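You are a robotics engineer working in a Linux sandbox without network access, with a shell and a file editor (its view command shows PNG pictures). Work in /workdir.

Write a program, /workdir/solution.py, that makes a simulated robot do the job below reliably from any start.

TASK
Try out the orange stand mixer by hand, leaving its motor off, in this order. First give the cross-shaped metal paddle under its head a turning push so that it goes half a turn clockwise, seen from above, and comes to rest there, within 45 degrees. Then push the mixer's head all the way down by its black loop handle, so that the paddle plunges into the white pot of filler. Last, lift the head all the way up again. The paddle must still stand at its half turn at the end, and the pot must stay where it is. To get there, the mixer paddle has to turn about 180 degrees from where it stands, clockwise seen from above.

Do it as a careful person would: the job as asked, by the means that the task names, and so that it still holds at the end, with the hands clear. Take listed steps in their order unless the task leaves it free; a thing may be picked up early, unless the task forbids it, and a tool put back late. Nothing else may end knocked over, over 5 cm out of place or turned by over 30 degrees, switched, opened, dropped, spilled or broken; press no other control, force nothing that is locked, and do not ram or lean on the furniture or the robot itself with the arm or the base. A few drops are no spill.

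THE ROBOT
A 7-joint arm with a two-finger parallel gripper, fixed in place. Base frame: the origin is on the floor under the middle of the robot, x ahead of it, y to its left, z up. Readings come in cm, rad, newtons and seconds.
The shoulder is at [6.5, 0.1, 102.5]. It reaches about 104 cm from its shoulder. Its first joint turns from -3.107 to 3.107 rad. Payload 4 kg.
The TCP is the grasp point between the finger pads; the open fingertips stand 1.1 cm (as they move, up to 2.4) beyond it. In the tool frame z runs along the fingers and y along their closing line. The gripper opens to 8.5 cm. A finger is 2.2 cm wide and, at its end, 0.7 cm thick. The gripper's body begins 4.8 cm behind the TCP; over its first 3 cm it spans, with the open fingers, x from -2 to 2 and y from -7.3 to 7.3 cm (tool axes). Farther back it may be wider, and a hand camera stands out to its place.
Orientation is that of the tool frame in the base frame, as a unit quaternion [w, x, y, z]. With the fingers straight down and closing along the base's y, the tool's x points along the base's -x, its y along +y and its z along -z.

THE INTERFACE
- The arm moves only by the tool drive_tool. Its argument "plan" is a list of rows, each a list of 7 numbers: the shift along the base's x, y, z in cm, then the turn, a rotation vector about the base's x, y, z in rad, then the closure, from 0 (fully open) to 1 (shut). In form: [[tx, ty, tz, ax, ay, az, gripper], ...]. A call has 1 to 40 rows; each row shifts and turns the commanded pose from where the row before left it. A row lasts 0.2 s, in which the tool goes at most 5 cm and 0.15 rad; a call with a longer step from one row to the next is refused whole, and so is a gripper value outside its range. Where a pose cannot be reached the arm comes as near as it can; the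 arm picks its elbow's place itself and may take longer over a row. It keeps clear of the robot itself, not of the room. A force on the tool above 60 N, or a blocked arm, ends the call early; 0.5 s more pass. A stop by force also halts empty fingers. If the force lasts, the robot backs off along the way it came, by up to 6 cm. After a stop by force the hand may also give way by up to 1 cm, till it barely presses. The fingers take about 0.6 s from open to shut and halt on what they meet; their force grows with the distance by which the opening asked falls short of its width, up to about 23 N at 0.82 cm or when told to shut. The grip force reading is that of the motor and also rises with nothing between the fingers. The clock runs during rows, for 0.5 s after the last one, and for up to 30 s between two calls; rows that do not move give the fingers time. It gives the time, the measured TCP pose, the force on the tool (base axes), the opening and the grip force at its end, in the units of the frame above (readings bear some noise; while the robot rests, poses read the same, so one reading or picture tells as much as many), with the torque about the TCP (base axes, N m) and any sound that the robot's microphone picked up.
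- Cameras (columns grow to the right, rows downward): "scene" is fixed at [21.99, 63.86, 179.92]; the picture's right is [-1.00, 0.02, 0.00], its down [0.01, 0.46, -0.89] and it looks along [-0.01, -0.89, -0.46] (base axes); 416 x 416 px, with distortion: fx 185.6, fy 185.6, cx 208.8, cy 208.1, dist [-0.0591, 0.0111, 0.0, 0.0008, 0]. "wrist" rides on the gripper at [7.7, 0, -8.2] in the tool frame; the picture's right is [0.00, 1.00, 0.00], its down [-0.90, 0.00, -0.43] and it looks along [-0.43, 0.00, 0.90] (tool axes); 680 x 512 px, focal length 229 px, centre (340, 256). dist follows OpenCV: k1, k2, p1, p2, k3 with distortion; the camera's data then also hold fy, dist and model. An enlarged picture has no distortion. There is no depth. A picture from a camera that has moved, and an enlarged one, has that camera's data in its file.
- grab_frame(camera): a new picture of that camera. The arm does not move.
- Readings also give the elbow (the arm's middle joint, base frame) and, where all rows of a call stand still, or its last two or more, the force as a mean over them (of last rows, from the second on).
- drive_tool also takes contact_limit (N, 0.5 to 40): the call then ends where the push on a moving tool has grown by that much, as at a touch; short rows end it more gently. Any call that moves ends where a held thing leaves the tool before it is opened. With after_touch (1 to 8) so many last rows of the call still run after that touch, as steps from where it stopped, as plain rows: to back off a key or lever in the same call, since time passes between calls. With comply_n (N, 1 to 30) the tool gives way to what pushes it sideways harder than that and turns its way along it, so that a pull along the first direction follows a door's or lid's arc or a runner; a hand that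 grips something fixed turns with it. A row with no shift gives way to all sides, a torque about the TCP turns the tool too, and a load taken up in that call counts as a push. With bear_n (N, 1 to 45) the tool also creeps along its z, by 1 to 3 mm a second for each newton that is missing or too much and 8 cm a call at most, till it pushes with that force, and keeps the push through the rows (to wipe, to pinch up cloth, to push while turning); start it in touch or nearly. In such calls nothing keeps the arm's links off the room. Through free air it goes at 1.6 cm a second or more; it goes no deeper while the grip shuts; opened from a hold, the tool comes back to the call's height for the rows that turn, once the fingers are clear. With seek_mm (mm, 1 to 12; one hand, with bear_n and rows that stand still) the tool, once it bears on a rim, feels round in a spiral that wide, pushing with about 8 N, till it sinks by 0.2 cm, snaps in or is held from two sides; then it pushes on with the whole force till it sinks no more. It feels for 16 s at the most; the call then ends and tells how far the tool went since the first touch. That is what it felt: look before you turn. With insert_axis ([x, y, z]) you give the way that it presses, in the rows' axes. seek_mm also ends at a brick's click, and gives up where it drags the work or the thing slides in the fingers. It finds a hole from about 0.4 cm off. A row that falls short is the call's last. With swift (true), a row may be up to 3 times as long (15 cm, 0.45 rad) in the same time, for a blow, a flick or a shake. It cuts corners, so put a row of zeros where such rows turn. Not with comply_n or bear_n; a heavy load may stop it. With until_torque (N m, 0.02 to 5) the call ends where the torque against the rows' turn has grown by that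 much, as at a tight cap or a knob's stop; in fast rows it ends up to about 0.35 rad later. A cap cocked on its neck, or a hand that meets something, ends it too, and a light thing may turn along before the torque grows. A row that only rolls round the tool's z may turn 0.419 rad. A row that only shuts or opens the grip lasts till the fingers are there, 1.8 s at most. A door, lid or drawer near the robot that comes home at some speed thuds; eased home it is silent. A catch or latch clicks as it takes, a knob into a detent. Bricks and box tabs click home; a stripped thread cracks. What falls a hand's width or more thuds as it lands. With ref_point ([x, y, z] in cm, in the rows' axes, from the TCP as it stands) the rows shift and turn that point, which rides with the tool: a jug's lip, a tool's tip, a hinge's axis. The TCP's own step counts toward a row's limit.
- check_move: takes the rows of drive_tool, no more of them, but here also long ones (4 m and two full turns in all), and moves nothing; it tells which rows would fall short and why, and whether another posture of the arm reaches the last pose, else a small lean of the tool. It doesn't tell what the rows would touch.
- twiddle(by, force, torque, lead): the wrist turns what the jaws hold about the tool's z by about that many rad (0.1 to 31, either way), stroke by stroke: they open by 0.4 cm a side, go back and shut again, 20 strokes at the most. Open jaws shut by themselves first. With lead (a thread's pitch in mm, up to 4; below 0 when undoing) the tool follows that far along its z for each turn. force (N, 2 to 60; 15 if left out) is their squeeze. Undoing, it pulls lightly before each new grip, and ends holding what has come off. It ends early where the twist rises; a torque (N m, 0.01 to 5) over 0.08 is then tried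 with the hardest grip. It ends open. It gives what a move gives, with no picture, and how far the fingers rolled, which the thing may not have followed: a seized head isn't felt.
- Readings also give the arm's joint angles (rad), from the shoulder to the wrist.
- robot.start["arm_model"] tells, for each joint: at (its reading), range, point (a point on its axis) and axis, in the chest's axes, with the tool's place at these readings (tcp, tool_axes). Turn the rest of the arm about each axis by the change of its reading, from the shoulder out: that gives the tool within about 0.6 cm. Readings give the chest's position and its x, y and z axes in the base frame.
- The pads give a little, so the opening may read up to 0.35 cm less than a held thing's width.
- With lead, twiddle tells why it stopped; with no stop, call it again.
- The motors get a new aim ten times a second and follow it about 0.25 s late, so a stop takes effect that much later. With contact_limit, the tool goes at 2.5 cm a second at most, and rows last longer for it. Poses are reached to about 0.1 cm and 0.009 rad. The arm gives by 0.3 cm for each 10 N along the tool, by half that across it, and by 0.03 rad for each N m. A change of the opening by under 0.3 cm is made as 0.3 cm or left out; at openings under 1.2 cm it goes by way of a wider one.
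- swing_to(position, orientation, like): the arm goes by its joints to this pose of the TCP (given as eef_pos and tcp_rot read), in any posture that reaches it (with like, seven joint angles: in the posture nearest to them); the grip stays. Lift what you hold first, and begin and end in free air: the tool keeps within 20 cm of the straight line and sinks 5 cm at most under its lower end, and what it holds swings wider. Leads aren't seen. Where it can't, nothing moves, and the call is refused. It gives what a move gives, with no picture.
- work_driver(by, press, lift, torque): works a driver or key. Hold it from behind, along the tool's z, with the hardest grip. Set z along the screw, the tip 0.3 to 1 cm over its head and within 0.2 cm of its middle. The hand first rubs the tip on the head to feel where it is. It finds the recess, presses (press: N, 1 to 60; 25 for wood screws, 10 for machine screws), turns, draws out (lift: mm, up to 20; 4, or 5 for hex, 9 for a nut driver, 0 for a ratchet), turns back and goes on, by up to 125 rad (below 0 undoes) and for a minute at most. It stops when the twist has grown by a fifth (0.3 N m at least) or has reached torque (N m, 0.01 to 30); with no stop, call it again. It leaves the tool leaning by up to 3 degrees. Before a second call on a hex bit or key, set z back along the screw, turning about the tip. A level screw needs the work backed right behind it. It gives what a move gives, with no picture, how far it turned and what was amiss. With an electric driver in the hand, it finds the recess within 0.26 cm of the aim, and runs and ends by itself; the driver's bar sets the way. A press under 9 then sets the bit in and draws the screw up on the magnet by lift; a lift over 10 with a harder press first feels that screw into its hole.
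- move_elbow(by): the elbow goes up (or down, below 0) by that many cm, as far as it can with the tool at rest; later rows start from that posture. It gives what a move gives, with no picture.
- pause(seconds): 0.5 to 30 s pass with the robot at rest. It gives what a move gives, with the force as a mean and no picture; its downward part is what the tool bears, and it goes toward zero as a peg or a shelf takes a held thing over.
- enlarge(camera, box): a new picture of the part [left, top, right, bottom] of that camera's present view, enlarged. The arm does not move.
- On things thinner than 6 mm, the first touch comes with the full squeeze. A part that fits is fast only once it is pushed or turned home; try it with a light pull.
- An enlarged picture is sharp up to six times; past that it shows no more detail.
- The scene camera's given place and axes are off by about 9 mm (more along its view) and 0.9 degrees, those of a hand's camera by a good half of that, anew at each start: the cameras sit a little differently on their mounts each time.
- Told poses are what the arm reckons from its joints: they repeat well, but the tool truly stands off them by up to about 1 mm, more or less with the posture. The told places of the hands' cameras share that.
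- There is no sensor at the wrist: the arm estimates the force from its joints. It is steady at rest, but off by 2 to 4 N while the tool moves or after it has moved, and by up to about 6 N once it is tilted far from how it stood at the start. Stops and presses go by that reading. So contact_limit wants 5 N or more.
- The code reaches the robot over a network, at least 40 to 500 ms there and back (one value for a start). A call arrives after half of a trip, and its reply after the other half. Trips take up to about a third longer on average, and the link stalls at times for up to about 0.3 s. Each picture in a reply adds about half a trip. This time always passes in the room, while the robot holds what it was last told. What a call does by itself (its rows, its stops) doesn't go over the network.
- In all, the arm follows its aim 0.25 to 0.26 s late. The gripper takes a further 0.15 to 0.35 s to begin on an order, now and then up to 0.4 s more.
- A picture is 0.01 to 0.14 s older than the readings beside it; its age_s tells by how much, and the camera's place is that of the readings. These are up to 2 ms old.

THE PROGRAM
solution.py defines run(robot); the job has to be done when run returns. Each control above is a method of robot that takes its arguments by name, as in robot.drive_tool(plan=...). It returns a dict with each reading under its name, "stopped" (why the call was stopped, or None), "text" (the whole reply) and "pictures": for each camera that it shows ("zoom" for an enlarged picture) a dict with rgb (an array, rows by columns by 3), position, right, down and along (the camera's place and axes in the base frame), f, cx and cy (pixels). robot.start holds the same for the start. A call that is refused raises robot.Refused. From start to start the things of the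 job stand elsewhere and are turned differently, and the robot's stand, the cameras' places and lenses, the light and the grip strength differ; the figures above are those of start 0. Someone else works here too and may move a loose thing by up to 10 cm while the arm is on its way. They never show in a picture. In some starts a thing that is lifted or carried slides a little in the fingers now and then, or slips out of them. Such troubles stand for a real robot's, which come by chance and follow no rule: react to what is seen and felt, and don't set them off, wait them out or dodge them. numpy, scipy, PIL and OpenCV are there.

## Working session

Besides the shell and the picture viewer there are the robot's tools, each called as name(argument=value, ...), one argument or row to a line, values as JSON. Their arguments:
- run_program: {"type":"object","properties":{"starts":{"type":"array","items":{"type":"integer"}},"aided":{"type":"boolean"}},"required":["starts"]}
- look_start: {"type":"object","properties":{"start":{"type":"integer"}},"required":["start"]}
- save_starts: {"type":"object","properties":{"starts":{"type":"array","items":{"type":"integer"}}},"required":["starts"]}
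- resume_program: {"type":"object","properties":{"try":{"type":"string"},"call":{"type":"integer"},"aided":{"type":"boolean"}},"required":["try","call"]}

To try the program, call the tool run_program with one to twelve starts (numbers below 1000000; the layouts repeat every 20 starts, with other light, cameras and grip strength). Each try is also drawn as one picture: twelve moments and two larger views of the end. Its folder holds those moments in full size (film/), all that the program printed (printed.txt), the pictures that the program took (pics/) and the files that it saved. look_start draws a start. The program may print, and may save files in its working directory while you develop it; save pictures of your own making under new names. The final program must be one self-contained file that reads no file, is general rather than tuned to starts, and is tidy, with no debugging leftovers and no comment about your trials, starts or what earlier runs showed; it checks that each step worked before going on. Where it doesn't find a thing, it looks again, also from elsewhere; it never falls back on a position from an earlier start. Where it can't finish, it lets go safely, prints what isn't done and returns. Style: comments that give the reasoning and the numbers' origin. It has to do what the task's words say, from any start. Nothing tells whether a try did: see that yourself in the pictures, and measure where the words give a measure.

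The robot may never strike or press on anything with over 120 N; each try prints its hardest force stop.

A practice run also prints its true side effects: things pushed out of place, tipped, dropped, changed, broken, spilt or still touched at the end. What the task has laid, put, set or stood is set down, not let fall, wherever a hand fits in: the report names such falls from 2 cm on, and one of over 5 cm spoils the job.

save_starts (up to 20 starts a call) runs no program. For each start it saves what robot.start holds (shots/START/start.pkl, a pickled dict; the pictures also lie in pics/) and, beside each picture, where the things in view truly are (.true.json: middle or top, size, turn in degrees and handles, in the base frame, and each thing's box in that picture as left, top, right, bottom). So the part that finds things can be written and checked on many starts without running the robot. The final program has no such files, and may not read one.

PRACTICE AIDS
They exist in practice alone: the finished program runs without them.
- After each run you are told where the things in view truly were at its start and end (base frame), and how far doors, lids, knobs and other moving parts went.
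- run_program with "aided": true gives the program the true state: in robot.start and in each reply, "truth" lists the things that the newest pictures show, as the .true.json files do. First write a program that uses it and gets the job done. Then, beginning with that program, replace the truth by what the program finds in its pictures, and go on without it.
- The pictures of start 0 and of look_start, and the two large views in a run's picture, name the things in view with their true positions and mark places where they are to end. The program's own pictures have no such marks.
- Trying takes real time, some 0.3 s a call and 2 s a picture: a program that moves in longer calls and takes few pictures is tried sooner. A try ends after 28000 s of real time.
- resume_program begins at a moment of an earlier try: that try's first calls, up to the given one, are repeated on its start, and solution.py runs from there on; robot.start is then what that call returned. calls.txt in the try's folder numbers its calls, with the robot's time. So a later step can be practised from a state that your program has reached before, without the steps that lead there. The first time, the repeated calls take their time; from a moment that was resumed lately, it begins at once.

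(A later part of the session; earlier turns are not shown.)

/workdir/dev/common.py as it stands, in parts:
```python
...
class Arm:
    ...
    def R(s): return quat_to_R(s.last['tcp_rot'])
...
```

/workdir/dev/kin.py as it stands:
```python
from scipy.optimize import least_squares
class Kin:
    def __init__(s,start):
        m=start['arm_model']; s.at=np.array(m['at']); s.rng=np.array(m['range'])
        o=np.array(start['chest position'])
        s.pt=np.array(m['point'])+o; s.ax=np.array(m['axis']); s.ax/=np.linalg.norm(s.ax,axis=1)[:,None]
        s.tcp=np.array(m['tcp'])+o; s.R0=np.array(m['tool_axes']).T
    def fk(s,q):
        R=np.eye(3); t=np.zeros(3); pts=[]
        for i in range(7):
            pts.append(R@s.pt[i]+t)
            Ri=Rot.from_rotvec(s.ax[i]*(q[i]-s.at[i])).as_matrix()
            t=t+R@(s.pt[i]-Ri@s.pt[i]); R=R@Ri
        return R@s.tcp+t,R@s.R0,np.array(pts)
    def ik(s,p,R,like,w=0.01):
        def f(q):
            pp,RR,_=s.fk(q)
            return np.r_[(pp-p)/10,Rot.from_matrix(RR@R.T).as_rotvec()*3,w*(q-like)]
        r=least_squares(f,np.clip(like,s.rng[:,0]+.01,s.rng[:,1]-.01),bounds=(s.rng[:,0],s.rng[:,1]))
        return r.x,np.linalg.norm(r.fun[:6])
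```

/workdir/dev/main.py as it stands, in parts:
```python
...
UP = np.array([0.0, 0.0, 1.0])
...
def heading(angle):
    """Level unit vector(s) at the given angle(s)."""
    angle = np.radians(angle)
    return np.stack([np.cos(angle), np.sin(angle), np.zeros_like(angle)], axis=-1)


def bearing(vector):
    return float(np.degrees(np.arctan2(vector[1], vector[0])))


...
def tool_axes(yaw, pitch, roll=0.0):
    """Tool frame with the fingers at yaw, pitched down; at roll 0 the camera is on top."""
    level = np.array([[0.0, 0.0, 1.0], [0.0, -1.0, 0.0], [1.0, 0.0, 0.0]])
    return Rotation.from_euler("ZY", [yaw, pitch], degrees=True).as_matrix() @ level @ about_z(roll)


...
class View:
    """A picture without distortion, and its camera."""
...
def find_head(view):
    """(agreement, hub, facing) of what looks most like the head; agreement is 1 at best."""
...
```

run_program(
  starts=[0,13,1,8],
)

```text
start 0: the program ran to its end; ended at 109 s after 50 calls; force stops 0; side effects: none; picture: runs/007_start0/film.png
truly, at the start (base frame, cm): mixer paddle middle [71.0, -35.0, 111.1], turned to 0.0 degrees (shut 0.0, open 360.0); mixer head middle [74.5, -35.0, 129.4], slid to 0.0 (shut 0.0, open 15.0); blue sleeved connector middle [55.0, 3.5, 88.9], turned -90.0 degrees; filled pine block middle [55.0, -9.0, 89.0], turned -90.0 degrees; red sleeved connector middle [55.0, 16.0, 88.9], turned -90.0 degrees; hot air switch middle [65.8, -5.5, 92.0], turned to 0.0 degrees (shut 0.0, open 90.0)
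truly, at the end (base frame, cm): mixer paddle middle [71.0, -35.0, 111.1], turned to 179.1 degrees (shut 0.0, open 360.0); mixer head middle [74.5, -35.0, 129.4], slid to 0.0 (shut 0.0, open 15.0); dust mask middle [50.0, -47.4, 91.2], turned -90.0 degrees; mixing pot middle [71.0, -35.0, 95.5], turned 0.0 degrees; mixer switch middle [63.3, -51.3, 93.2], turned to 0.0 degrees (shut 0.0, open 90.0); filled pine block middle [55.0, -9.0, 89.0], turned -90.0 degrees; hot air switch middle [65.8, -5.5, 92.0], turned to 0.0 degrees (shut 0.0, open 90.0); blue sleeved connector middle [55.0, 3.5, 88.9], turned -90.0 degrees
truly, parts that move: mixer paddle turns from 0 (shut) to 360 (open) degrees: 0 at the start, 0 to 179.1 on the way, 179.1 at the end; mixer head slides from 0 (shut) to 150 (open) mm: 0 at the start, 0 to 150 on the way, 0 at the end; hot air switch turns from 0 (shut) to 90 (open) degrees: 0 at the start, 0 to 0 on the way, 0 at the end; mixer switch turns from 0 (shut) to 90 (open) degrees: 0 at the start, 0 to 0 on the way, 0 at the end; third finishing bench drawer slides from 0 (shut) to 400 (open) mm: 0 at the start, 0 to 0 on the way, 0 at the end; shaker cover turns from 0 (shut) to 95 (open) degrees: -0 at the start, -0 to -0 on the way, -0 at the end; fourth finishing bench drawer slides from 0 (shut) to 400 (open) mm: 0 at the start, 0 to 0 on the way, 0 at the end; shaker cradle slides from -15 (shut) to 15 (open) mm: 0 at the start, 0 to 0 on the way, 0 at the end
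  > drive 62.2 [62.06, -34.5, 108.9] q [-0.04  1.04  1.68  1.79  0.99 -1.76 -1.46] el [ 42.  -3. 123.] F [-2.3, -1.2, 1.7] 
see (array([ 71.06, -35.06, 108.81]), 1.0) [0.48 0.12 0.52]
     > drive 63.6 [62.06, -34.54, 108.9] q [-0.04  1.02  1.65  1.8   1.   -1.74 -1.43] el [ 42.  -2. 124.] F [-2.3, -1.2, 1.3] 
pot [0.   0.08 0.  ] ('pot', 0.7733469, 0.22104426)
     > drive 68.5 [54.99, -34.1, 127.91] q [-0.21  0.37  1.15  1.87  1.14 -1.45 -2.71] el [ 21.  -4. 141.] F [-2.3, -1.9, 1.6] 
     > drive 72.1 [62.07, -34.58, 127.85] q [-0.17  0.47  1.09  1.75  1.03 -1.34 -2.76] el [ 25.  -4. 140.] F [-3.8, -1.0, 1.1] 
     > drive 74.2 [62.06, -34.56, 127.94] q [-0.17  0.47  1.09  1.75  1.03 -1.34 -2.76] el [ 25.  -4. 140.] F [-3.4, -0.7, 4.2] 
     > drive 82.8 [62.05, -34.56, 112.96] q [-0.29  0.74  0.95  1.96  0.79 -1.62 -2.44] el [ 33.  -9. 133.] F [-1.5, -2.9, 17.6] 
     > drive 84.3 [62.06, -34.56, 112.95] q [-0.29  0.76  0.96  1.96  0.78 -1.64 -2.44] el [ 34.  -9. 133.] F [-0.6, -3.2, 27.1] 
slide 15 True -0.01 [-0.6, -3.2, 27.1] 1.75
     > drive 87.5 [62.09, -34.56, 112.96] q [-0.31  0.76  0.93  1.97  0.74 -1.66 -2.42] el [ 34. -10. 132.] F [-5.4, -2.2, 6.8] stopped in row 12: the held thing left the tool; the command
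slide 28 False -0.0 [-5.4, -2.2, 6.8] 1.75
     > drive 96.4 [62.12, -34.6, 127.95] q [-0.19  0.48  1.05  1.77  0.98 -1.36 -2.71] el [ 25.  -5. 140.] F [-5.8, -1.8, -2.2] stopped in row 40: the force on the tool changed by as much 
slide 15 False -0.01 [-5.8, -1.8, -2.2] 1.75
     > drive 98.7 [62.08, -34.6, 127.98] q [-0.2   0.48  1.05  1.77  0.98 -1.36 -2.71] el [ 25.  -5. 140.] F [-3.8, -2.3, 1.6] 
     > drive 100.3 [54.16, -34.16, 127.64] q [-0.26  0.38  1.1   1.93  1.09 -1.49 -2.62] el [ 21.  -5. 141.] F [-4.2, -1.0, 2.5] 
     > drive 103.8 [53.08, -33.98, 110.82] q [-0.2   0.7   1.35  2.05  1.16 -1.71 -1.  ] el [ 33.  -7. 134.] F [-3.0, -0.6, 3.0] 
     > drive 105.4 [62.05, -34.59, 108.84] q [-0.07  0.79  1.36  1.79  1.18 -1.47 -1.29] el [ 36.  -3. 132.] F [-3.0, -2.0, 1.3] 
see (array([ 71.01, -35.05, 108.85]), 1.5) [0.5  0.14 0.46]
     > drive 106.8 [62.05, -34.45, 108.84] q [-0.07  0.79  1.36  1.8   1.18 -1.46 -1.29] el [ 36.  -3. 132.] F [-2.4, -2.0, 1.3] 
pot [-0.08  0.08  0.  ] ('pot', 0.77721655, 0.2244763)
     > drive 108.8 [52.96, -34.05, 110.89] q [-0.11  0.66  1.46  1.94  1.34 -1.59 -1.17] el [ 32.  -4. 135.] F [-2.2, -1.7, 1.2] 
Done: the paddle stands 179 degrees clockwise, and the head went down and is up again.

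start 13: the program ran to its end; ended at 5 s after 4 calls; force stops 0; side effects: none; picture: runs/007_start13/film.png
truly, at the start (base frame, cm): mixer paddle middle [76.0, -40.0, 111.1], turned to 0.0 degrees (shut 0.0, open 360.0); mixer head middle [79.5, -40.0, 129.4], slid to 0.0 (shut 0.0, open 15.0); blue sleeved connector middle [60.0, -1.5, 88.9], turned -90.0 degrees; red sleeved connector middle [60.0, 11.0, 88.9], turned -90.0 degrees; filled pine block middle [60.0, -14.0, 89.0], turned -90.0 degrees; hot air switch middle [70.8, -10.5, 92.0], turned to 0.0 degrees (shut 0.0, open 90.0)
truly, at the end (base frame, cm): mixer paddle middle [76.0, -40.0, 111.1], turned to 0.0 degrees (shut 0.0, open 360.0); mixer head middle [79.5, -40.0, 129.4], slid to 0.0 (shut 0.0, open 15.0); blue sleeved connector middle [60.0, -1.5, 88.9], turned -90.0 degrees; filled pine block middle [60.0, -14.0, 89.0], turned -90.0 degrees; red sleeved connector middle [60.0, 11.0, 88.9], turned -90.0 degrees; hot air switch middle [70.8, -10.5, 92.0], turned to 0.0 degrees (shut 0.0, open 90.0)
truly, parts that move: mixer paddle turns from 0 (shut) to 360 (open) degrees: 0 at the start, 0 to 0 on the way, 0 at the end; mixer head slides from 0 (shut) to 150 (open) mm: 0 at the start, 0 to 0 on the way, 0 at the end; hot air switch turns from 0 (shut) to 90 (open) degrees: 0 at the start, 0 to 0 on the way, 0 at the end
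   REFUSED swing_to it found no way there; nothing moved
     > drive 2.4 [37.92, -6.51, 119.43] q [ 2.06 -0.47  1.25  1.46  0.78  2.05  3.06] el [ 15. -16. 140.] F [-1.0, 1.6, 0.1] 
Stopped: a move fell short (out of reach). Not done: find the mixer, turn the paddle half a turn, push the head down, lift the head, confirm the end state.
     > drive 3.6 [37.92, -6.47, 119.42] q [ 2.06 -0.47  1.25  1.46  0.78  2.05  3.06] el [ 16. -16. 140.] F [-1.1, 2.0, 0.1] 
     > drive 4.5 [37.93, -6.31, 119.57] q [ 2.07 -0.46  1.25  1.45  0.77  2.05  3.06] el [ 16. -16. 140.] F [-0.8, 1.2, -0.8] 
The hand could not draw back: a move fell short (out of reach).

start 1: the program ran to its end; ended at 107 s after 48 calls; force stops 0; side effects: none; picture: runs/007_start1/film.png
truly, at the start (base frame, cm): mixer paddle middle [71.0, -30.0, 111.1], turned to 0.0 degrees (shut 0.0, open 360.0); mixer head middle [74.5, -30.0, 129.4], slid to 0.0 (shut 0.0, open 15.0); filled pine block middle [55.0, -4.0, 89.0], turned -90.0 degrees; blue sleeved connector middle [55.0, 8.5, 88.9], turned -90.0 degrees; hot air switch middle [65.8, -0.5, 92.0], turned to 0.0 degrees (shut 0.0, open 90.0); red sleeved connector middle [55.0, 21.0, 88.9], turned -90.0 degrees; dust mask middle [50.0, -29.1, 91.2], turned -90.0 degrees
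truly, at the end (base frame, cm): mixer paddle middle [71.0, -30.0, 111.1], turned to 179.7 degrees (shut 0.0, open 360.0); mixer head middle [74.5, -30.0, 129.4], slid to 0.0 (shut 0.0, open 15.0); dust mask middle [50.0, -29.1, 91.2], turned -90.0 degrees; mixing pot middle [71.0, -30.0, 95.5], turned 0.0 degrees; mixer switch middle [63.3, -46.3, 93.2], turned to 0.0 degrees (shut 0.0, open 90.0); filled pine block middle [55.0, -4.0, 89.0], turned -90.0 degrees; hot air switch middle [65.8, -0.5, 92.0], turned to 0.0 degrees (shut 0.0, open 90.0); blue sleeved connector middle [55.0, 8.5, 88.9], turned -90.0 degrees
truly, parts that move: mixer paddle turns from 0 (shut) to 360 (open) degrees: 0 at the start, 0 to 179.7 on the way, 179.7 at the end; mixer head slides from 0 (shut) to 150 (open) mm: 0 at the start, 0 to 150 on the way, 0 at the end; hot air switch turns from 0 (shut) to 90 (open) degrees: 0 at the start, 0 to 0 on the way, 0 at the end; mixer switch turns from 0 (shut) to 90 (open) degrees: 0 at the start, 0 to 0 on the way, 0 at the end; third finishing bench drawer slides from 0 (shut) to 400 (open) mm: 0 at the start, 0 to 0 on the way, 0 at the end; shaker cover turns from 0 (shut) to 95 (open) degrees: -0 at the start, -0 to -0 on the way, -0 at the end; fourth finishing bench drawer slides from 0 (shut) to 400 (open) mm: 0 at the start, 0 to 0 on the way, 0 at the end; shaker cradle slides from -15 (shut) to 15 (open) mm: 0 at the start, 0 to 0 on the way, 0 at the end
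9.19] q [ 0.47  1.32  2.07  1.74  1.33 -1.12 -2.5 ] el [ 43.  17. 112.] F [-0.6, -3.1, 1.2] 
see (array([ 70.92, -29.92, 109.02]), 1.0) [0.53 0.17 0.46]
leg 103.0 179.5 True
     > drive 62.2 [62.91, -26.8, 112.21] q [ 0.57  1.27  2.16  1.83  1.44 -1.17 -2.48] el [ 41.  21. 114.] F [-1.2, -3.0, -0.9] 
     > drive 64.6 [62.08, -29.44, 108.91] q [ 0.1   1.05  1.76  1.92  1.   -1.77 -1.46] el [ 43.   2. 123.] F [-0.9, -2.3, -0.6] 
see (array([ 70.98, -29.97, 108.92]), 1.0) [0.52 0.12 0.48]
     > drive 66.1 [61.95, -29.55, 108.88] q [ 0.1   1.02  1.74  1.91  1.02 -1.75 -1.45] el [ 42.   2. 124.] F [-0.2, -1.1, -0.7] 
pot [0. 0. 0.] ('pot', 0.7603568, 0.2038852)
     > drive 71.1 [55.05, -28.97, 128.14] q [ 0.09  0.28  1.34  2.    1.15 -1.35 -2.66] el [ 18.   0. 143.] F [-1.9, -2.6, 0.0] 
     > drive 74.7 [62.01, -29.55, 127.94] q [ 0.07  0.42  1.25  1.87  1.01 -1.3  -2.71] el [ 24.   0. 141.] F [-1.7, -2.6, -0.3] 
     > drive 76.6 [62.02, -29.51, 127.99] q [ 0.07  0.42  1.25  1.87  1.01 -1.3  -2.71] el [ 24.   0. 141.] F [-1.1, -2.9, 1.0] 
     > drive 85.6 [62.02, -29.5, 113.03] q [-0.13  0.73  1.06  2.09  0.74 -1.64 -2.42] el [ 34.  -4. 134.] F [-0.7, -3.0, 0.8] stopped in row 40: the force on the tool changed by as much 
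slide 15 False -0.01 [-0.7, -3.0, 0.8] 1.76
     > drive 94.5 [62.03, -29.51, 128.04] q [ 0.07  0.41  1.24  1.87  1.03 -1.27 -2.72] el [ 23.   0. 141.] F [-2.9, -1.6, -1.1] stopped in row 40: the force on the tool changed by as much 
slide 15 False 0.0 [-2.9, -1.6, -1.1] 1.76
     > drive 96.4 [61.98, -29.55, 128.07] q [ 0.05  0.42  1.23  1.87  1.01 -1.29 -2.71] el [ 24.  -0. 141.] F [-3.2, -3.1, -1.3] 
     > drive 98.0 [54.06, -29.04, 127.97] q [ 0.07  0.26  1.32  2.02  1.16 -1.35 -2.63] el [ 17.  -0. 143.] F [-2.1, -2.3, 0.5] 
     > drive 101.5 [53.08, -28.89, 110.86] q [-0.02  0.66  1.46  2.19  1.16 -1.69 -0.97] el [ 32.  -2. 135.] F [-2.5, -3.3, 0.6] 
     > drive 103.2 [61.98, -29.49, 109.0] q [ 0.1   0.76  1.45  1.91  1.18 -1.44 -1.27] el [ 35.   2. 132.] F [-1.6, -3.2, 0.2] 
see (array([ 70.95, -29.98, 108.98]), 1.0) [0.48 0.13 0.48]
     > drive 104.8 [61.97, -29.46, 109.02] q [ 0.1   0.76  1.45  1.92  1.18 -1.44 -1.27] el [ 35.   2. 133.] F [-1.7, -3.2, 0.2] 
pot [-0.08 -0.08  0.  ] ('pot', 0.7588056, 0.2036784)
     > drive 107.0 [53.12, -28.93, 110.88] q [ 0.09  0.62  1.58  2.07  1.35 -1.55 -1.15] el [ 31.   1. 136.] F [-0.9, -2.2, 1.1] 
Done: the paddle stands 180 degrees clockwise, and the head went down and is up again.

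start 8: the program ran to its end; ended at 104 s after 53 calls; force stops 0; side effects: none; picture: runs/007_start8/film.png
truly, at the start (base frame, cm): mixer paddle middle [66.0, -40.0, 111.1], turned to 0.0 degrees (shut 0.0, open 360.0); mixer head middle [69.5, -40.0, 129.4], slid to 0.0 (shut 0.0, open 15.0); blue sleeved connector middle [50.0, -1.5, 88.9], turned -90.0 degrees; filled pine block middle [50.0, -14.0, 89.0], turned -90.0 degrees; red sleeved connector middle [50.0, 11.0, 88.9], turned -90.0 degrees; hot air switch middle [60.8, -10.5, 92.0], turned to 0.0 degrees (shut 0.0, open 90.0)
truly, at the end (base frame, cm): mixer paddle middle [66.0, -40.0, 111.1], turned to 175.9 degrees (shut 0.0, open 360.0); mixer head middle [69.5, -40.0, 129.4], slid to 0.0 (shut 0.0, open 15.0); dust mask middle [45.0, -46.5, 91.2], turned -90.0 degrees; mixing pot middle [66.0, -40.0, 95.5], turned 0.0 degrees; mixer switch middle [58.3, -56.3, 93.2], turned to 0.0 degrees (shut 0.0, open 90.0); filled pine block middle [50.0, -14.0, 89.0], turned -90.0 degrees; hot air switch middle [60.8, -10.5, 92.0], turned to 0.0 degrees (shut 0.0, open 90.0); blue sleeved connector middle [50.0, -1.5, 88.9], turned -90.0 degrees
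truly, parts that move: mixer paddle turns from 0 (shut) to 360 (open) degrees: 0 at the start, 0 to 175.9 on the way, 175.9 at the end; mixer head slides from 0 (shut) to 150 (open) mm: 0 at the start, 0 to 150 on the way, 0 at the end; hot air switch turns from 0 (shut) to 90 (open) degrees: 0 at the start, 0 to 0 on the way, 0 at the end; mixer switch turns from 0 (shut) to 90 (open) degrees: 0 at the start, 0 to 0 on the way, 0 at the end; shaker cover turns from 0 (shut) to 95 (open) degrees: -0 at the start, -0 to -0 on the way, -0 at the end; shaker cradle slides from -15 (shut) to 15 (open) mm: 0 at the start, 0 to 0 on the way, 0 at the end
, 0.7] 
     > drive 58.3 [56.97, -39.7, 109.01] q [-0.23  0.94  1.53  1.74  1.1  -1.78 -1.33] el [ 39.  -9. 127.] F [0.5, 2.7, 0.3] 
see (array([ 65.92, -40.05, 108.93]), 4.0) [0.49 0.13 0.52]
     > drive 59.4 [56.95, -39.56, 108.97] q [-0.23  0.92  1.51  1.75  1.12 -1.76 -1.3 ] el [ 39.  -9. 128.] F [0.5, 1.8, -0.1] 
pot [-0.08  0.16  0.  ] ('pot', 0.81557006, 0.2207397)
     > drive 64.2 [49.84, -39.23, 128.04] q [-0.54  0.39  0.97  1.78  1.22 -1.57 -2.72] el [ 20.  -9. 141.] F [-1.3, 2.8, 0.8] 
     > drive 67.8 [56.99, -39.46, 127.93] q [-0.45  0.46  0.93  1.7   1.12 -1.44 -2.75] el [ 23.  -9. 140.] F [0.2, 1.9, -0.1] 
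     > drive 69.8 [56.96, -39.49, 128.01] q [-0.45  0.46  0.93  1.7   1.12 -1.44 -2.75] el [ 23.  -9. 140.] F [0.9, 2.1, 0.3] 
     > drive 78.7 [56.96, -39.5, 113.03] q [-0.53  0.72  0.84  1.91  0.94 -1.67 -2.41] el [ 30. -15. 134.] F [-1.8, 1.3, 1.7] stopped in row 40: the force on the tool changed by as much 
slide 15 False -0.04 [-1.8, 1.3, 1.7] 1.78
     > drive 87.3 [56.98, -39.51, 128.03] q [-0.45  0.45  0.93  1.68  1.16 -1.42 -2.78] el [ 22.  -9. 140.] F [-4.1, 1.0, -11.8] 
     > drive 88.9 [57.0, -39.51, 128.03] q [-0.45  0.44  0.93  1.66  1.2  -1.4  -2.8 ] el [ 22.  -9. 140.] F [-2.8, -2.7, -12.9] 
slide 15 True -0.04 [-2.8, -2.7, -12.9] 1.78
     > drive 92.6 [57.03, -39.49, 128.03] q [-0.44  0.43  0.96  1.58  1.3  -1.39 -2.9 ] el [ 22.  -8. 140.] F [-1.5, -0.2, -2.8] stopped in row 16: the arm was blocked (hand on something ou
slide 28 False -0.04 [-1.5, -0.2, -2.8] 1.78
     > drive 94.6 [56.97, -39.36, 128.11] q [-0.44  0.43  0.96  1.58  1.3  -1.39 -2.89] el [ 22.  -8. 140.] F [-0.4, 1.5, 0.6] 
     > drive 96.2 [49.03, -39.13, 129.2] q [-0.54  0.33  0.98  1.67  1.41 -1.51 -2.86] el [ 18.  -8. 142.] F [1.2, 1.4, 0.9] 
     > drive 99.4 [48.07, -39.11, 110.94] q [-0.55  0.59  1.05  1.96  1.31 -1.64 -0.92] el [ 26. -13. 137.] F [0.6, 3.0, 0.9] 
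     > drive 101.1 [56.95, -39.57, 109.08] q [-0.35  0.65  1.08  1.74  1.34 -1.4  -1.18] el [ 30. -10. 136.] F [-1.3, 2.8, 1.0] 
see (array([ 65.91, -40.04, 108.92]), 4.0) [0.46 0.15 0.5 ]
     > drive 102.4 [56.95, -39.6, 108.93] q [-0.35  0.65  1.08  1.74  1.35 -1.4  -1.18] el [ 30. -10. 136.] F [-1.1, 2.4, 1.3] 
pot [-0.08  0.16  0.  ] ('pot', 0.80591923, 0.22330949)
     > drive 104.3 [47.89, -39.07, 111.06] q [-0.44  0.53  1.14  1.86  1.49 -1.52 -1.08] el [ 25. -10. 138.] F [0.9, 3.3, -0.1] 
Done: the paddle stands 176 degrees clockwise, and the head went down and is up again.
```

```bash
cd /workdir; head -42 runs/007_start1/printed.txt | cut -c1-150; head -3 runs/007_start8/printed.txt; head -3 runs/007_start0/printed.txt; python3 - <<'EOF'
import pickle,numpy as np
from scipy.spatial.transform import Rotation as R
for s in (8,0):
  L=pickle.load(open(f'runs/007_start{s}/log.pkl','rb'))
  for n,k,r in L:
    if n=='drive_tool' and r['width']<3:
        A=R.from_quat(np.roll(r['tcp_rot'],-1)).as_matrix()
        print(s,r['t'],round(sum(x[2] for x in k['plan']),2),r['eef_pos'],'pitch %.1f yaw %.1f'%(-np.degrees(np.arcsin(A[2,2])),np.degrees(np.arctan2(A[1,2],A[0,2]))),r['force'],r['torque'],r['width'],r['stopped'])
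EOF
```

```text
     > swing 8.0 [42.01, -18.72, 140.04] q [-0.35 -0.45  0.1   1.68 -0.01  0.69  0.06] el [-11.   6. 140.] F [-0.3, -2.9, 0.8] 
head 0.68 [ 71.4  -30.31 108.88] -3.46
     > swing 13.8 [63.39, -14.16, 111.92] q [ 0.97  0.74  1.29  1.65  0.44  0.65 -1.41] el [ 23.  23. 133.] F [-2.4, -1.3, -0.6] 
     > drive 15.7 [67.31, -22.39, 108.85] q [ 0.71  0.8   1.19  1.59  0.41  0.5  -1.36] el [ 30.  19. 131.] F [-0.6, -0.4, -1.5] 
view (array([ 70.87, -30.32, 109.14]), 0.5) [0.63 0.17 0.56]
     > drive 19.4 [61.86, -29.59, 109.13] q [-0.05  0.52  1.07  1.91  1.29 -1.13 -1.15] el [ 28.  -2. 139.] F [-1.8, -1.6, 1.8] 
view (array([ 71.16, -30.28, 109.04]), 0.5) [0.52 0.13 0.5 ]
     > drive 23.9 [60.92, -29.81, 112.03] q [-0.05  0.41  1.03  1.8   1.56 -1.   -2.94] el [ 23.  -2. 141.] F [-2.0, -0.9, 0.2] 
view (array([ 71.11, -30.17, 108.56]), 0.5) [0.59 0.19 0.52]
calib [ 70.99 -30.01 108.94   0.26  -0.26   0.08] 0.45 0.06 [0. 0. 0.]
     > drive 28.0 [64.69, -36.37, 111.74] q [-0.27  0.62  0.98  1.52  1.51 -1.21 -1.45] el [ 30.  -7. 136.] F [-2.0, -1.0, 1.1] 
     > drive 30.7 [69.04, -36.46, 109.3] q [-0.25  0.71  0.96  1.46  1.44 -1.16 -1.46] el [ 33.  -8. 134.] F [-2.6, -0.9, -0.8] 
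     > drive 33.7 [66.32, -34.09, 109.24] q [ 0.09  0.57  1.09  1.75  1.35 -0.74 -1.52] el [ 29.   1. 138.] F [-1.0, 0.0, 2.0] 
see (array([ 70.83, -30.02, 109.04]), 64.0) [0.5  0.17 0.45]
leg 180.5 26.5 True
     > drive 37.2 [66.36, -31.04, 109.24] q [ 0.41  0.57  1.14  1.78  1.58 -0.23 -2.04] el [ 28.   8. 138.] F [-0.7, -2.5, -1.0] 
see (array([ 70.89, -30.02, 108.95]), 15.0) [0.54 0.18 0.49]
leg 120.5 75.5 True
     > drive 40.7 [67.54, -29.75, 109.29] q [ 0.57  1.21  1.87  1.57  1.87 -0.8  -3.06] el [ 40.  20. 117.] F [-2.5, -2.3, 0.9] 
see (array([ 70.9 , -29.93, 109.08]), 49.5) [0.44 0.16 0.47]
leg 60.5 131.0 True
     > drive 43.9 [67.69, -29.65, 109.21] q [ 0.48  1.43  2.16  1.54  1.64 -1.11 -3.06] el [ 44.  18. 108.] F [-1.1, -1.0, -0.9] 
see (array([ 70.9 , -29.91, 109.07]), 44.5) [0.47 0.16 0.5 ]
leg 11.5 136.0 False
     > drive 45.8 [65.17, -25.09, 112.16] q [ 0.56  1.43  2.28  1.59  1.68 -1.22 -3.06] el [ 42.  21. 108.] F [-0.7, -1.5, -0.6] 
     > drive 48.6 [62.07, -29.52, 108.98] q [ 0.08  1.15  1.86  1.91  0.92 -1.87 -1.54] el [ 45.   2. 119.] F [-0.4, -3.3, 0.6] 
see (array([ 70.95, -29.9 , 108.97]), 45.0) [0.54 0.16 0.58]
     > drive 50.6 [62.64, -33.56, 111.72] q [ 0.13  1.08  1.92  1.78  1.08 -1.63 -1.76] el [ 43.   4. 122.] F [-3.1, -2.0, 0.1] 
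     > drive 53.5 [66.82, -34.82, 109.18] q [ 0.11  1.15  1.85  1.7   1.   -1.55 -1.81] el [ 45.   3. 119.] F [-1.2, -2.9, -0.6] 
     > drive 55.9 [65.99, -32.39, 109.22] q [ 0.32  1.22  1.99  1.8   1.11 -1.34 -2.07] el [ 44.  11. 116.] F [-1.7, -3.8, -3.3] 
see (array([ 70.89, -29.95, 109.02]), 40.0) [0.51 0.15 0.45]
leg 150.5 140.5 True
     > drive 58.6 [66.47, -30.85, 109.32] q [ 0.45  1.31  2.06  1.77  1.27 -1.15 -2.42] el [ 43.  16. 113.] F [1.1, -3.5, -0.4] 
see (array([ 70.87, -29.93, 109.06]), 8.5) [0.52 0.18 0.47]
leg 111.0 172.0 True
     > drive 60.4 [66.59, -30.53, 109.19] q [ 0.47  1.32  2.07  1.74  1.33 -1.12 -2.5 ] el [ 43.  17. 112.] F [-0.6, -3.1, 1.2] 
see (array([ 70.92, -29.92, 109.02]), 1.0) [0.53 0.17 0.46]
leg 103.0 179.5 True
     > drive 62.2 [62.91, -26.8, 112.21] q [ 0.57  1.27  2.16  1.83  1.44 -1.17 -2.48] el [ 41.  21. 114.] F [-1.2, -3.0, -0.9] 
     > drive 64.6 [62.08, -29.44, 108.91] q [ 0.1   1.05  1.76  1.92  1.   -1.77 -1.46] el [ 43.   2. 123.] F [-0.9, -2.3, -0.6] 
see (array([ 70.98, -29.97, 108.92]), 1.0) [0.52 0.12 0.48]
     > drive 66.1 [61.95, -29.55, 108.88] q [ 0.1   1.02  1.74  1.91  1.02 -1.75 -1.45] el [ 42.   2. 124.] F [-0.2, -1.1, -0.7] 
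   REFUSED swing_to it found no way there; nothing moved
     > drive 5.5 [38.61, -25.17, 140.09] q [ 0.46 -0.58  0.4   1.68  0.94  0.98 -0.68] el [-14. -11. 138.] F [-0.9, 2.0, 0.4] 
head 0.69 [ 67.3  -40.29 108.47] -2.86
     > swing 8.5 [41.18, -20.46, 140.05] q [-0.37 -0.45  0.12  1.68  0.    0.69  0.06] el [-11.   6. 140.] F [-3.7, -0.6, 1.5] 
head 0.67 [ 71.4  -35.07 108.61] -3.42
     > swing 14.1 [63.34, -18.93, 111.59] q [ 0.9   0.75  1.32  1.68  0.38  0.54 -1.32] el [ 25.  22. 133.] F [-4.3, -0.9, 2.9] 
8 69.8 0.0 [56.96, -39.49, 128.01] pitch -0.3 yaw -3.1 [0.9, 2.1, 0.3] [0.24, 0.03, -0.01] 1.78 None
8 78.7 -16.1 [56.96, -39.5, 113.03] pitch -0.5 yaw -3.1 [-1.8, 1.3, 1.7] [0.34, 0.54, 0.16] 1.78 stopped in row 40: the force on the tool changed by as much as was asked; the commanded pose now lies on the row's line, as far along as the tool got
8 87.3 16.4 [56.98, -39.51, 128.03] pitch 1.4 yaw -3.0 [-4.1, 1.0, -11.8] [0.24, 0.09, 0.04] 1.78 None
8 88.9 1.0 [57.0, -39.51, 128.03] pitch 3.0 yaw -2.8 [-2.8, -2.7, -12.9] [0.36, 0.06, 0.02] 1.78 None
8 92.6 4.2 [57.03, -39.49, 128.03] pitch 7.9 yaw -1.8 [-1.5, -0.2, -2.8] [0.31, -0.01, 0.09] 1.78 stopped in row 16: the arm was blocked (hand on something outside); the commanded pose is now the measured one
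0 74.2 0.0 [62.06, -34.56, 127.94] pitch 0.1 yaw -3.5 [-3.4, -0.7, 4.2] [-0.07, -0.04, 0.03] 1.75 None
0 82.8 -16.1 [62.05, -34.56, 112.96] pitch -0.6 yaw -3.4 [-1.5, -2.9, 17.6] [0.32, 0.06, 0.34] 1.75 None
0 84.3 -0.8 [62.06, -34.56, 112.95] pitch -1.3 yaw -3.4 [-0.6, -3.2, 27.1] [0.4, 0.05, 0.24] 1.75 None
0 87.5 -4.2 [62.09, -34.56, 112.96] pitch -3.2 yaw -3.5 [-5.4, -2.2, 6.8] [0.41, -0.01, 0.2] 1.75 stopped in row 12: the held thing left the tool; the commanded pose is now the measured one
0 96.4 16.4 [62.12, -34.6, 127.95] pitch -2.1 yaw -3.5 [-5.8, -1.8, -2.2] [0.2, -0.02, 0.36] 1.75 stopped in row 40: the force on the tool changed by as much as was asked; the commanded pose now lies on the row's line, as far along as the tool got
```

```bash
cd /workdir; cat > dev/t8.py <<'EOF'
exec(open('dev/main.py').read()); exec(open('dev/common.py').read()); exec(open('dev/kin.py').read())
np.set_printoptions(precision=2,suppress=True,linewidth=200)
def ray(s,uv):
    p=pickle.load(open(f'shots/{s}/start.pkl','rb'))['pictures']['scene']
    n=cv2.undistortPoints(np.array([[uv]],float),np.array([[p['f'],0,p['cx']],[0,p['fy'],p['cy']],[0,0,1]]),p['dist'])[0,0]
    d=p['along']+n[0]*p['right']+n[1]*p['down']; return p['position'],d/np.linalg.norm(d)
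def tri(o):
    A=0;b=0
    for s,uv in o.items():
        p,d=ray(s,uv); M=np.eye(3)-np.outer(d,d); A=A+M; b=b+M@p
    x=np.linalg.solve(A,b); return x,[round(float(np.linalg.norm(np.cross(x-ray(s,uv)[0],ray(s,uv)[1]))),1) for s,uv in o.items()]
print('box',tri({0:(287,207),1:(317,150),4:(388,205),12:(298,152),13:(337,212),19:(70,95),14:(10,72)}))
print('foot',tri({0:(262,355),1:(267,281),4:(326,347),12:(265,282),13:(280,357),18:(252,255)}))
for s in (0,1,8,13):
    st=pickle.load(open(f'shots/{s}/start.pkl','rb')); k=Kin(st); q0=np.array(st['joint angles'])
    b=bearing(find_head(View(st['pictures']['scene']))[1])
    q,e=k.ik(46*heading(b)+140*UP,tool_axes(b,20),np.array([np.radians(b),0,0,1.8,0,0,0]))
    P=np.array([k.fk(q0+(q-q0)*t)[0] for t in np.linspace(0,1,21)]); d=P[-1]-P[0]; t=np.clip((P-P[0])@d/(d@d),0,1)
    print(s,round(b,1),q,'elbow',k.fk(q)[2][3],'dev',np.linalg.norm(P-P[0]-t[:,None]*d,axis=1).max().round(1))
EOF
python3 dev/t8.py
```

```text
box (array([ -1.45,  15.4 , 154.68]), [0.7, 0.8, 3.3, 1.5, 1.9, 2.5, 3.8])
foot (array([-3.1 , 21.25, 85.44]), [2.4, 0.5, 0.6, 1.1, 2.6, 4.3])
0 -26.5 [-0.4  -0.45  0.11  1.69 -0.03  0.68  0.08] elbow [-11.03   6.6  140.39] dev 3.2
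1 -24.1 [-0.36 -0.45  0.1   1.69 -0.03  0.68  0.08] elbow [-11.32   6.02 140.35] dev 3.4
8 -33.1 [-0.5  -0.44  0.14  1.69 -0.04  0.68  0.1 ] elbow [-10.01   8.17 140.53] dev 5.7
13 -30.5 [-0.46 -0.45  0.13  1.69 -0.04  0.68  0.1 ] elbow [-10.43   7.56 140.46] dev 2.9
```

```bash
cd /workdir; cat > dev/clear.py <<'EOF'
# hand as a point cloud, mixer as signed distances
def box(x,y,z,n=4): return np.array(np.meshgrid(np.linspace(*x,n),np.linspace(*y,n),np.linspace(*z,n))).reshape(3,-1).T
def cyl(r,z0,z1): return np.vstack([r*heading(np.arange(0,360,30.))+z*UP for z in np.arange(z0,z1+.1,2)])
HAND={'pads':np.vstack([box((-1.1,1.1),(s*4.25,s*5.6),(-2.7,1.1)) for s in(1,-1)]),
 'links':np.vstack([box((-2,2),(s*1,s*7.3),(-9,-2.7),5) for s in(1,-1)]),
 'cam':box((6.5,10),(-1.3,1.3),(-11,-7.7)),'vision':box((3,7.8),(-5,5),(-17,-13.5)),'body':cyl(4.7,-36,-9)}
def seg(P,a,b):
    t=np.clip((P-a)@(b-a)/((b-a)@(b-a)),0,1); return np.linalg.norm(P-a-t[:,None]*(b-a),axis=1)
def cd(P,r,z0,z1,c=(0,0)):
    a=np.hypot(P[:,0]-c[0],P[:,1]-c[1])-r; b=np.maximum(z0-P[:,2],P[:,2]-z1)
    return np.where((a<0)&(b<0),np.maximum(a,b),np.hypot(np.maximum(a,0),np.maximum(b,0)))
def clearance(p,R,hub,drop=0):
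    out={}
    for n,H in HAND.items():
        P=p+H@R.T-hub; Q=P+[0,0,drop]; A=np.array
        d={'handle':np.minimum.reduce([seg(Q,A([-9,-5.8,19.1]),A([-9,5.8,19.1])),seg(Q,A([-9,5.8,19.1]),A([-1,4.2,19.1])),seg(Q,A([-9,-5.8,19.1]),A([-1,-4.2,19.1]))])-.9,
         'motor':cd(Q,4.8,16.1,29.5),'shaft':cd(Q,.4,0,16),'paddle':cd(Q,3.2,-2.5,0),'pot':cd(P,5.9,-19,-7.9),'column':cd(P,2.8,-20,35,(16,0)),'gun':cd(P,7,-15,14,(4,45))}
        for m,v in d.items(): out[n,m]=v.min()
    return out
EOF
cat > dev/t9.py <<'EOF'
exec(open('dev/main.py').read()); exec(open('dev/common.py').read()); exec(open('dev/kin.py').read()); exec(open('dev/clear.py').read())
np.set_printoptions(precision=2,suppress=True,linewidth=200)
sts={s:pickle.load(open(f'shots/{s}/start.pkl','rb')) for s in (0,1,8,14)}; k=Kin(sts[0])
def ik(p,R,q3,q6):
    def f(q):
        pp,RR,_=k.fk(q); return np.r_[(pp-p)/10,Rot.from_matrix(RR@R.T).as_rotvec()*3,q[2]-q3]
    r=least_squares(f,[np.radians(bearing(p))+q3,0,q3,1.8,0,q6,0],bounds=k.rng.T); return r.x,r.cost
def path(q0,q1,hub):
    F=[k.fk(q0+(q1-q0)*t) for t in np.linspace(0,1,31)]; P=np.array([f[0] for f in F]); d=P[-1]-P[0]; t=np.clip((P-P[0])@d/(d@d),0,1)
    c=min((v,n) for f in F for n,v in clearance(f[0],f[1],hub).items())
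    return 'dev %.1f clr %.1f %s'%(np.linalg.norm(P-P[0]-t[:,None]*d,axis=1).max(),c[0],c[1])
for x,y in ((66,-30),(66,-40),(76,-30),(76,-40),(71,-35)):
    hub=np.array([x,y,108.9]); b=bearing(hub); rad=bearing(hub-[6,0,0])
    for q3 in (0.6,):
        q,e=ik(46*heading(b)+140*UP,tool_axes(b,20),q3,.7); print(x,y,'survey',q,k.fk(q)[2][3],[path(np.array(s['joint angles']),q,hub)[:18] for s in sts.values()])
        q2,e=ik(hub-19*heading(rad)+2*UP,tool_axes(rad,28),0,-.5); print('    standoff',q2,round(e,4),k.fk(q2)[2][3],path(q,q2,hub))
    for pitch in (18,):
      for yaw in (2,-15,-30,-50,-75):
        q3,e=ik(hub-3*heading(yaw)+4*heading(yaw-90),tool_axes(yaw,pitch),0,-.5); print('       push',pitch,yaw,q3,round(e,4))
EOF
python3 dev/t9.py
```

```text
66 -30 survey [ 0.92 -0.65  0.41  1.69  1.16  1.19 -0.83] [ -8.86 -20.36 136.18] ["dev 6.4 clr 9.6 ('", 'dev 18.1 clr 17.3 ', 'dev 1.0 clr 15.9 (', 'dev 14.1 clr 17.3 ']
    standoff [-0.47 -0.1   0.    2.32  0.04 -0.16 -0.03] 0.0 [  1.86   1.5  144.32] dev 12.1 clr 10.1 ('cam', 'handle')
       push 18 2 [-0.91  0.52 -0.    1.76  1.4  -0.89 -0.9 ] 0.0
       push 18 -15 [-0.75  0.39 -0.    1.99  0.84 -0.64 -0.57] 0.0
       push 18 -30 [-0.53  0.34  0.    2.09  0.01 -0.54 -0.  ] 0.0
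       push 18 -50 [-0.21  0.38 -0.    2.02 -1.04 -0.74  0.66] 0.0
       push 18 -75 [ 0.    0.58  0.    1.66 -1.67 -1.18  0.97] 0.0
66 -40 survey [ 0.75 -0.64  0.43  1.68  1.13  1.14 -0.79] [-11.87 -17.59 136.28] ['dev 7.1 clr 14.7 (', 'dev 16.9 clr 21.3 ', 'dev 0.8 clr 21.4 (', 'dev 13.1 clr 21.4 ']
    standoff [-0.59  0.02 -0.    2.2   0.03 -0.17 -0.02] 0.0 [  6.38  -0.91 144.54] dev 13.1 clr 10.3 ('cam', 'handle')
       push 18 2 [-1.02  0.68  0.    1.45  1.59 -0.98 -1.1 ] 0.0
       push 18 -15 [-0.91  0.52 -0.    1.75  1.15 -0.68 -0.82] 0.0
       push 18 -30 [-0.74  0.44  0.    1.9   0.45 -0.5  -0.33] 0.0
       push 18 -50 [-0.46  0.44  0.    1.91 -0.77 -0.58  0.55] 0.0
       push 18 -75 [-0.2   0.59  0.    1.62 -1.56 -1.02  1.  ] 0.0
76 -30 survey [ 0.99 -0.65  0.41  1.69  1.18  1.21 -0.84] [ -7.37 -21.42 136.14] ['dev 6.2 clr 18.5 (', 'dev 18.5 clr 25.3 ', 'dev 1.2 clr 24.7 (', 'dev 14.5 clr 25.3 ']
    standoff [-0.41  0.11 -0.    2.1   0.03 -0.15 -0.02] 0.0 [ 10.08  -2.36 144.28] dev 14.5 clr 10.6 ('cam', 'handle')
       push 18 2 [-0.75  0.65  0.    1.51  1.4  -0.75 -1.04] 0.0
       push 18 -15 [-0.6   0.53 -0.    1.74  0.74 -0.48 -0.58] 0.0
       push 18 -30 [-0.41  0.5   0.    1.8  -0.26 -0.43  0.2 ] 0.0
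       push 18 -50 [-0.17  0.56  0.    1.69 -1.24 -0.71  0.88] 0.0
       push 18 -75 [ 0.    0.78  0.    1.25 -1.75 -1.21  1.19] 0.0
76 -40 survey [ 0.84 -0.65  0.42  1.68  1.15  1.16 -0.81] [-10.41 -19.05 136.22] ['dev 6.7 clr 22.8 (', 'dev 17.5 clr 29.2 ', 'dev 0.8 clr 29.1 (', 'dev 13.6 clr 29.2 ']
    standoff [-0.52  0.21  0.    1.98  0.03 -0.13 -0.02] 0.0 [ 13.24  -4.8  143.64] dev 14.9 clr 10.5 ('cam', 'handle')
       push 18 2 [-0.88  0.8   0.    1.2   1.62 -0.85 -1.27] 0.0
       push 18 -15 [-0.76  0.65 -0.    1.5   1.14 -0.52 -0.92] 0.0
       push 18 -30 [-0.6   0.59 -0.    1.63  0.22 -0.34 -0.19] 0.0
       push 18 -50 [-0.37  0.61  0.    1.6  -1.08 -0.55  0.85] 0.0
       push 18 -75 [-0.17  0.8   0.    1.21 -1.7  -1.06  1.23] 0.0
71 -35 survey [ 0.87 -0.65  0.41  1.68  1.15  1.17 -0.82] [ -9.72 -19.66 136.2 ] ['dev 6.6 clr 16.1 (', 'dev 17.8 clr 23.0 ', 'dev 0.9 clr 22.5 (', 'dev 13.8 clr 23.0 ']
    standoff [-0.5   0.06 -0.    2.16  0.03 -0.16 -0.02] 0.0 [  7.92  -1.67 144.47] dev 13.7 clr 10.4 ('cam', 'handle')
       push 18 2 [-0.89  0.65  0.    1.5   1.49 -0.86 -1.06] 0.0
       push 18 -15 [-0.75  0.52 -0.    1.76  0.96 -0.58 -0.71] 0.0
       push 18 -30 [-0.57  0.46  0.    1.87  0.1  -0.45 -0.08] 0.0
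       push 18 -50 [-0.3   0.49  0.    1.82 -1.03 -0.64  0.73] 0.0
       push 18 -75 [-0.09  0.68  0.    1.46 -1.67 -1.11  1.09] 0.0
```

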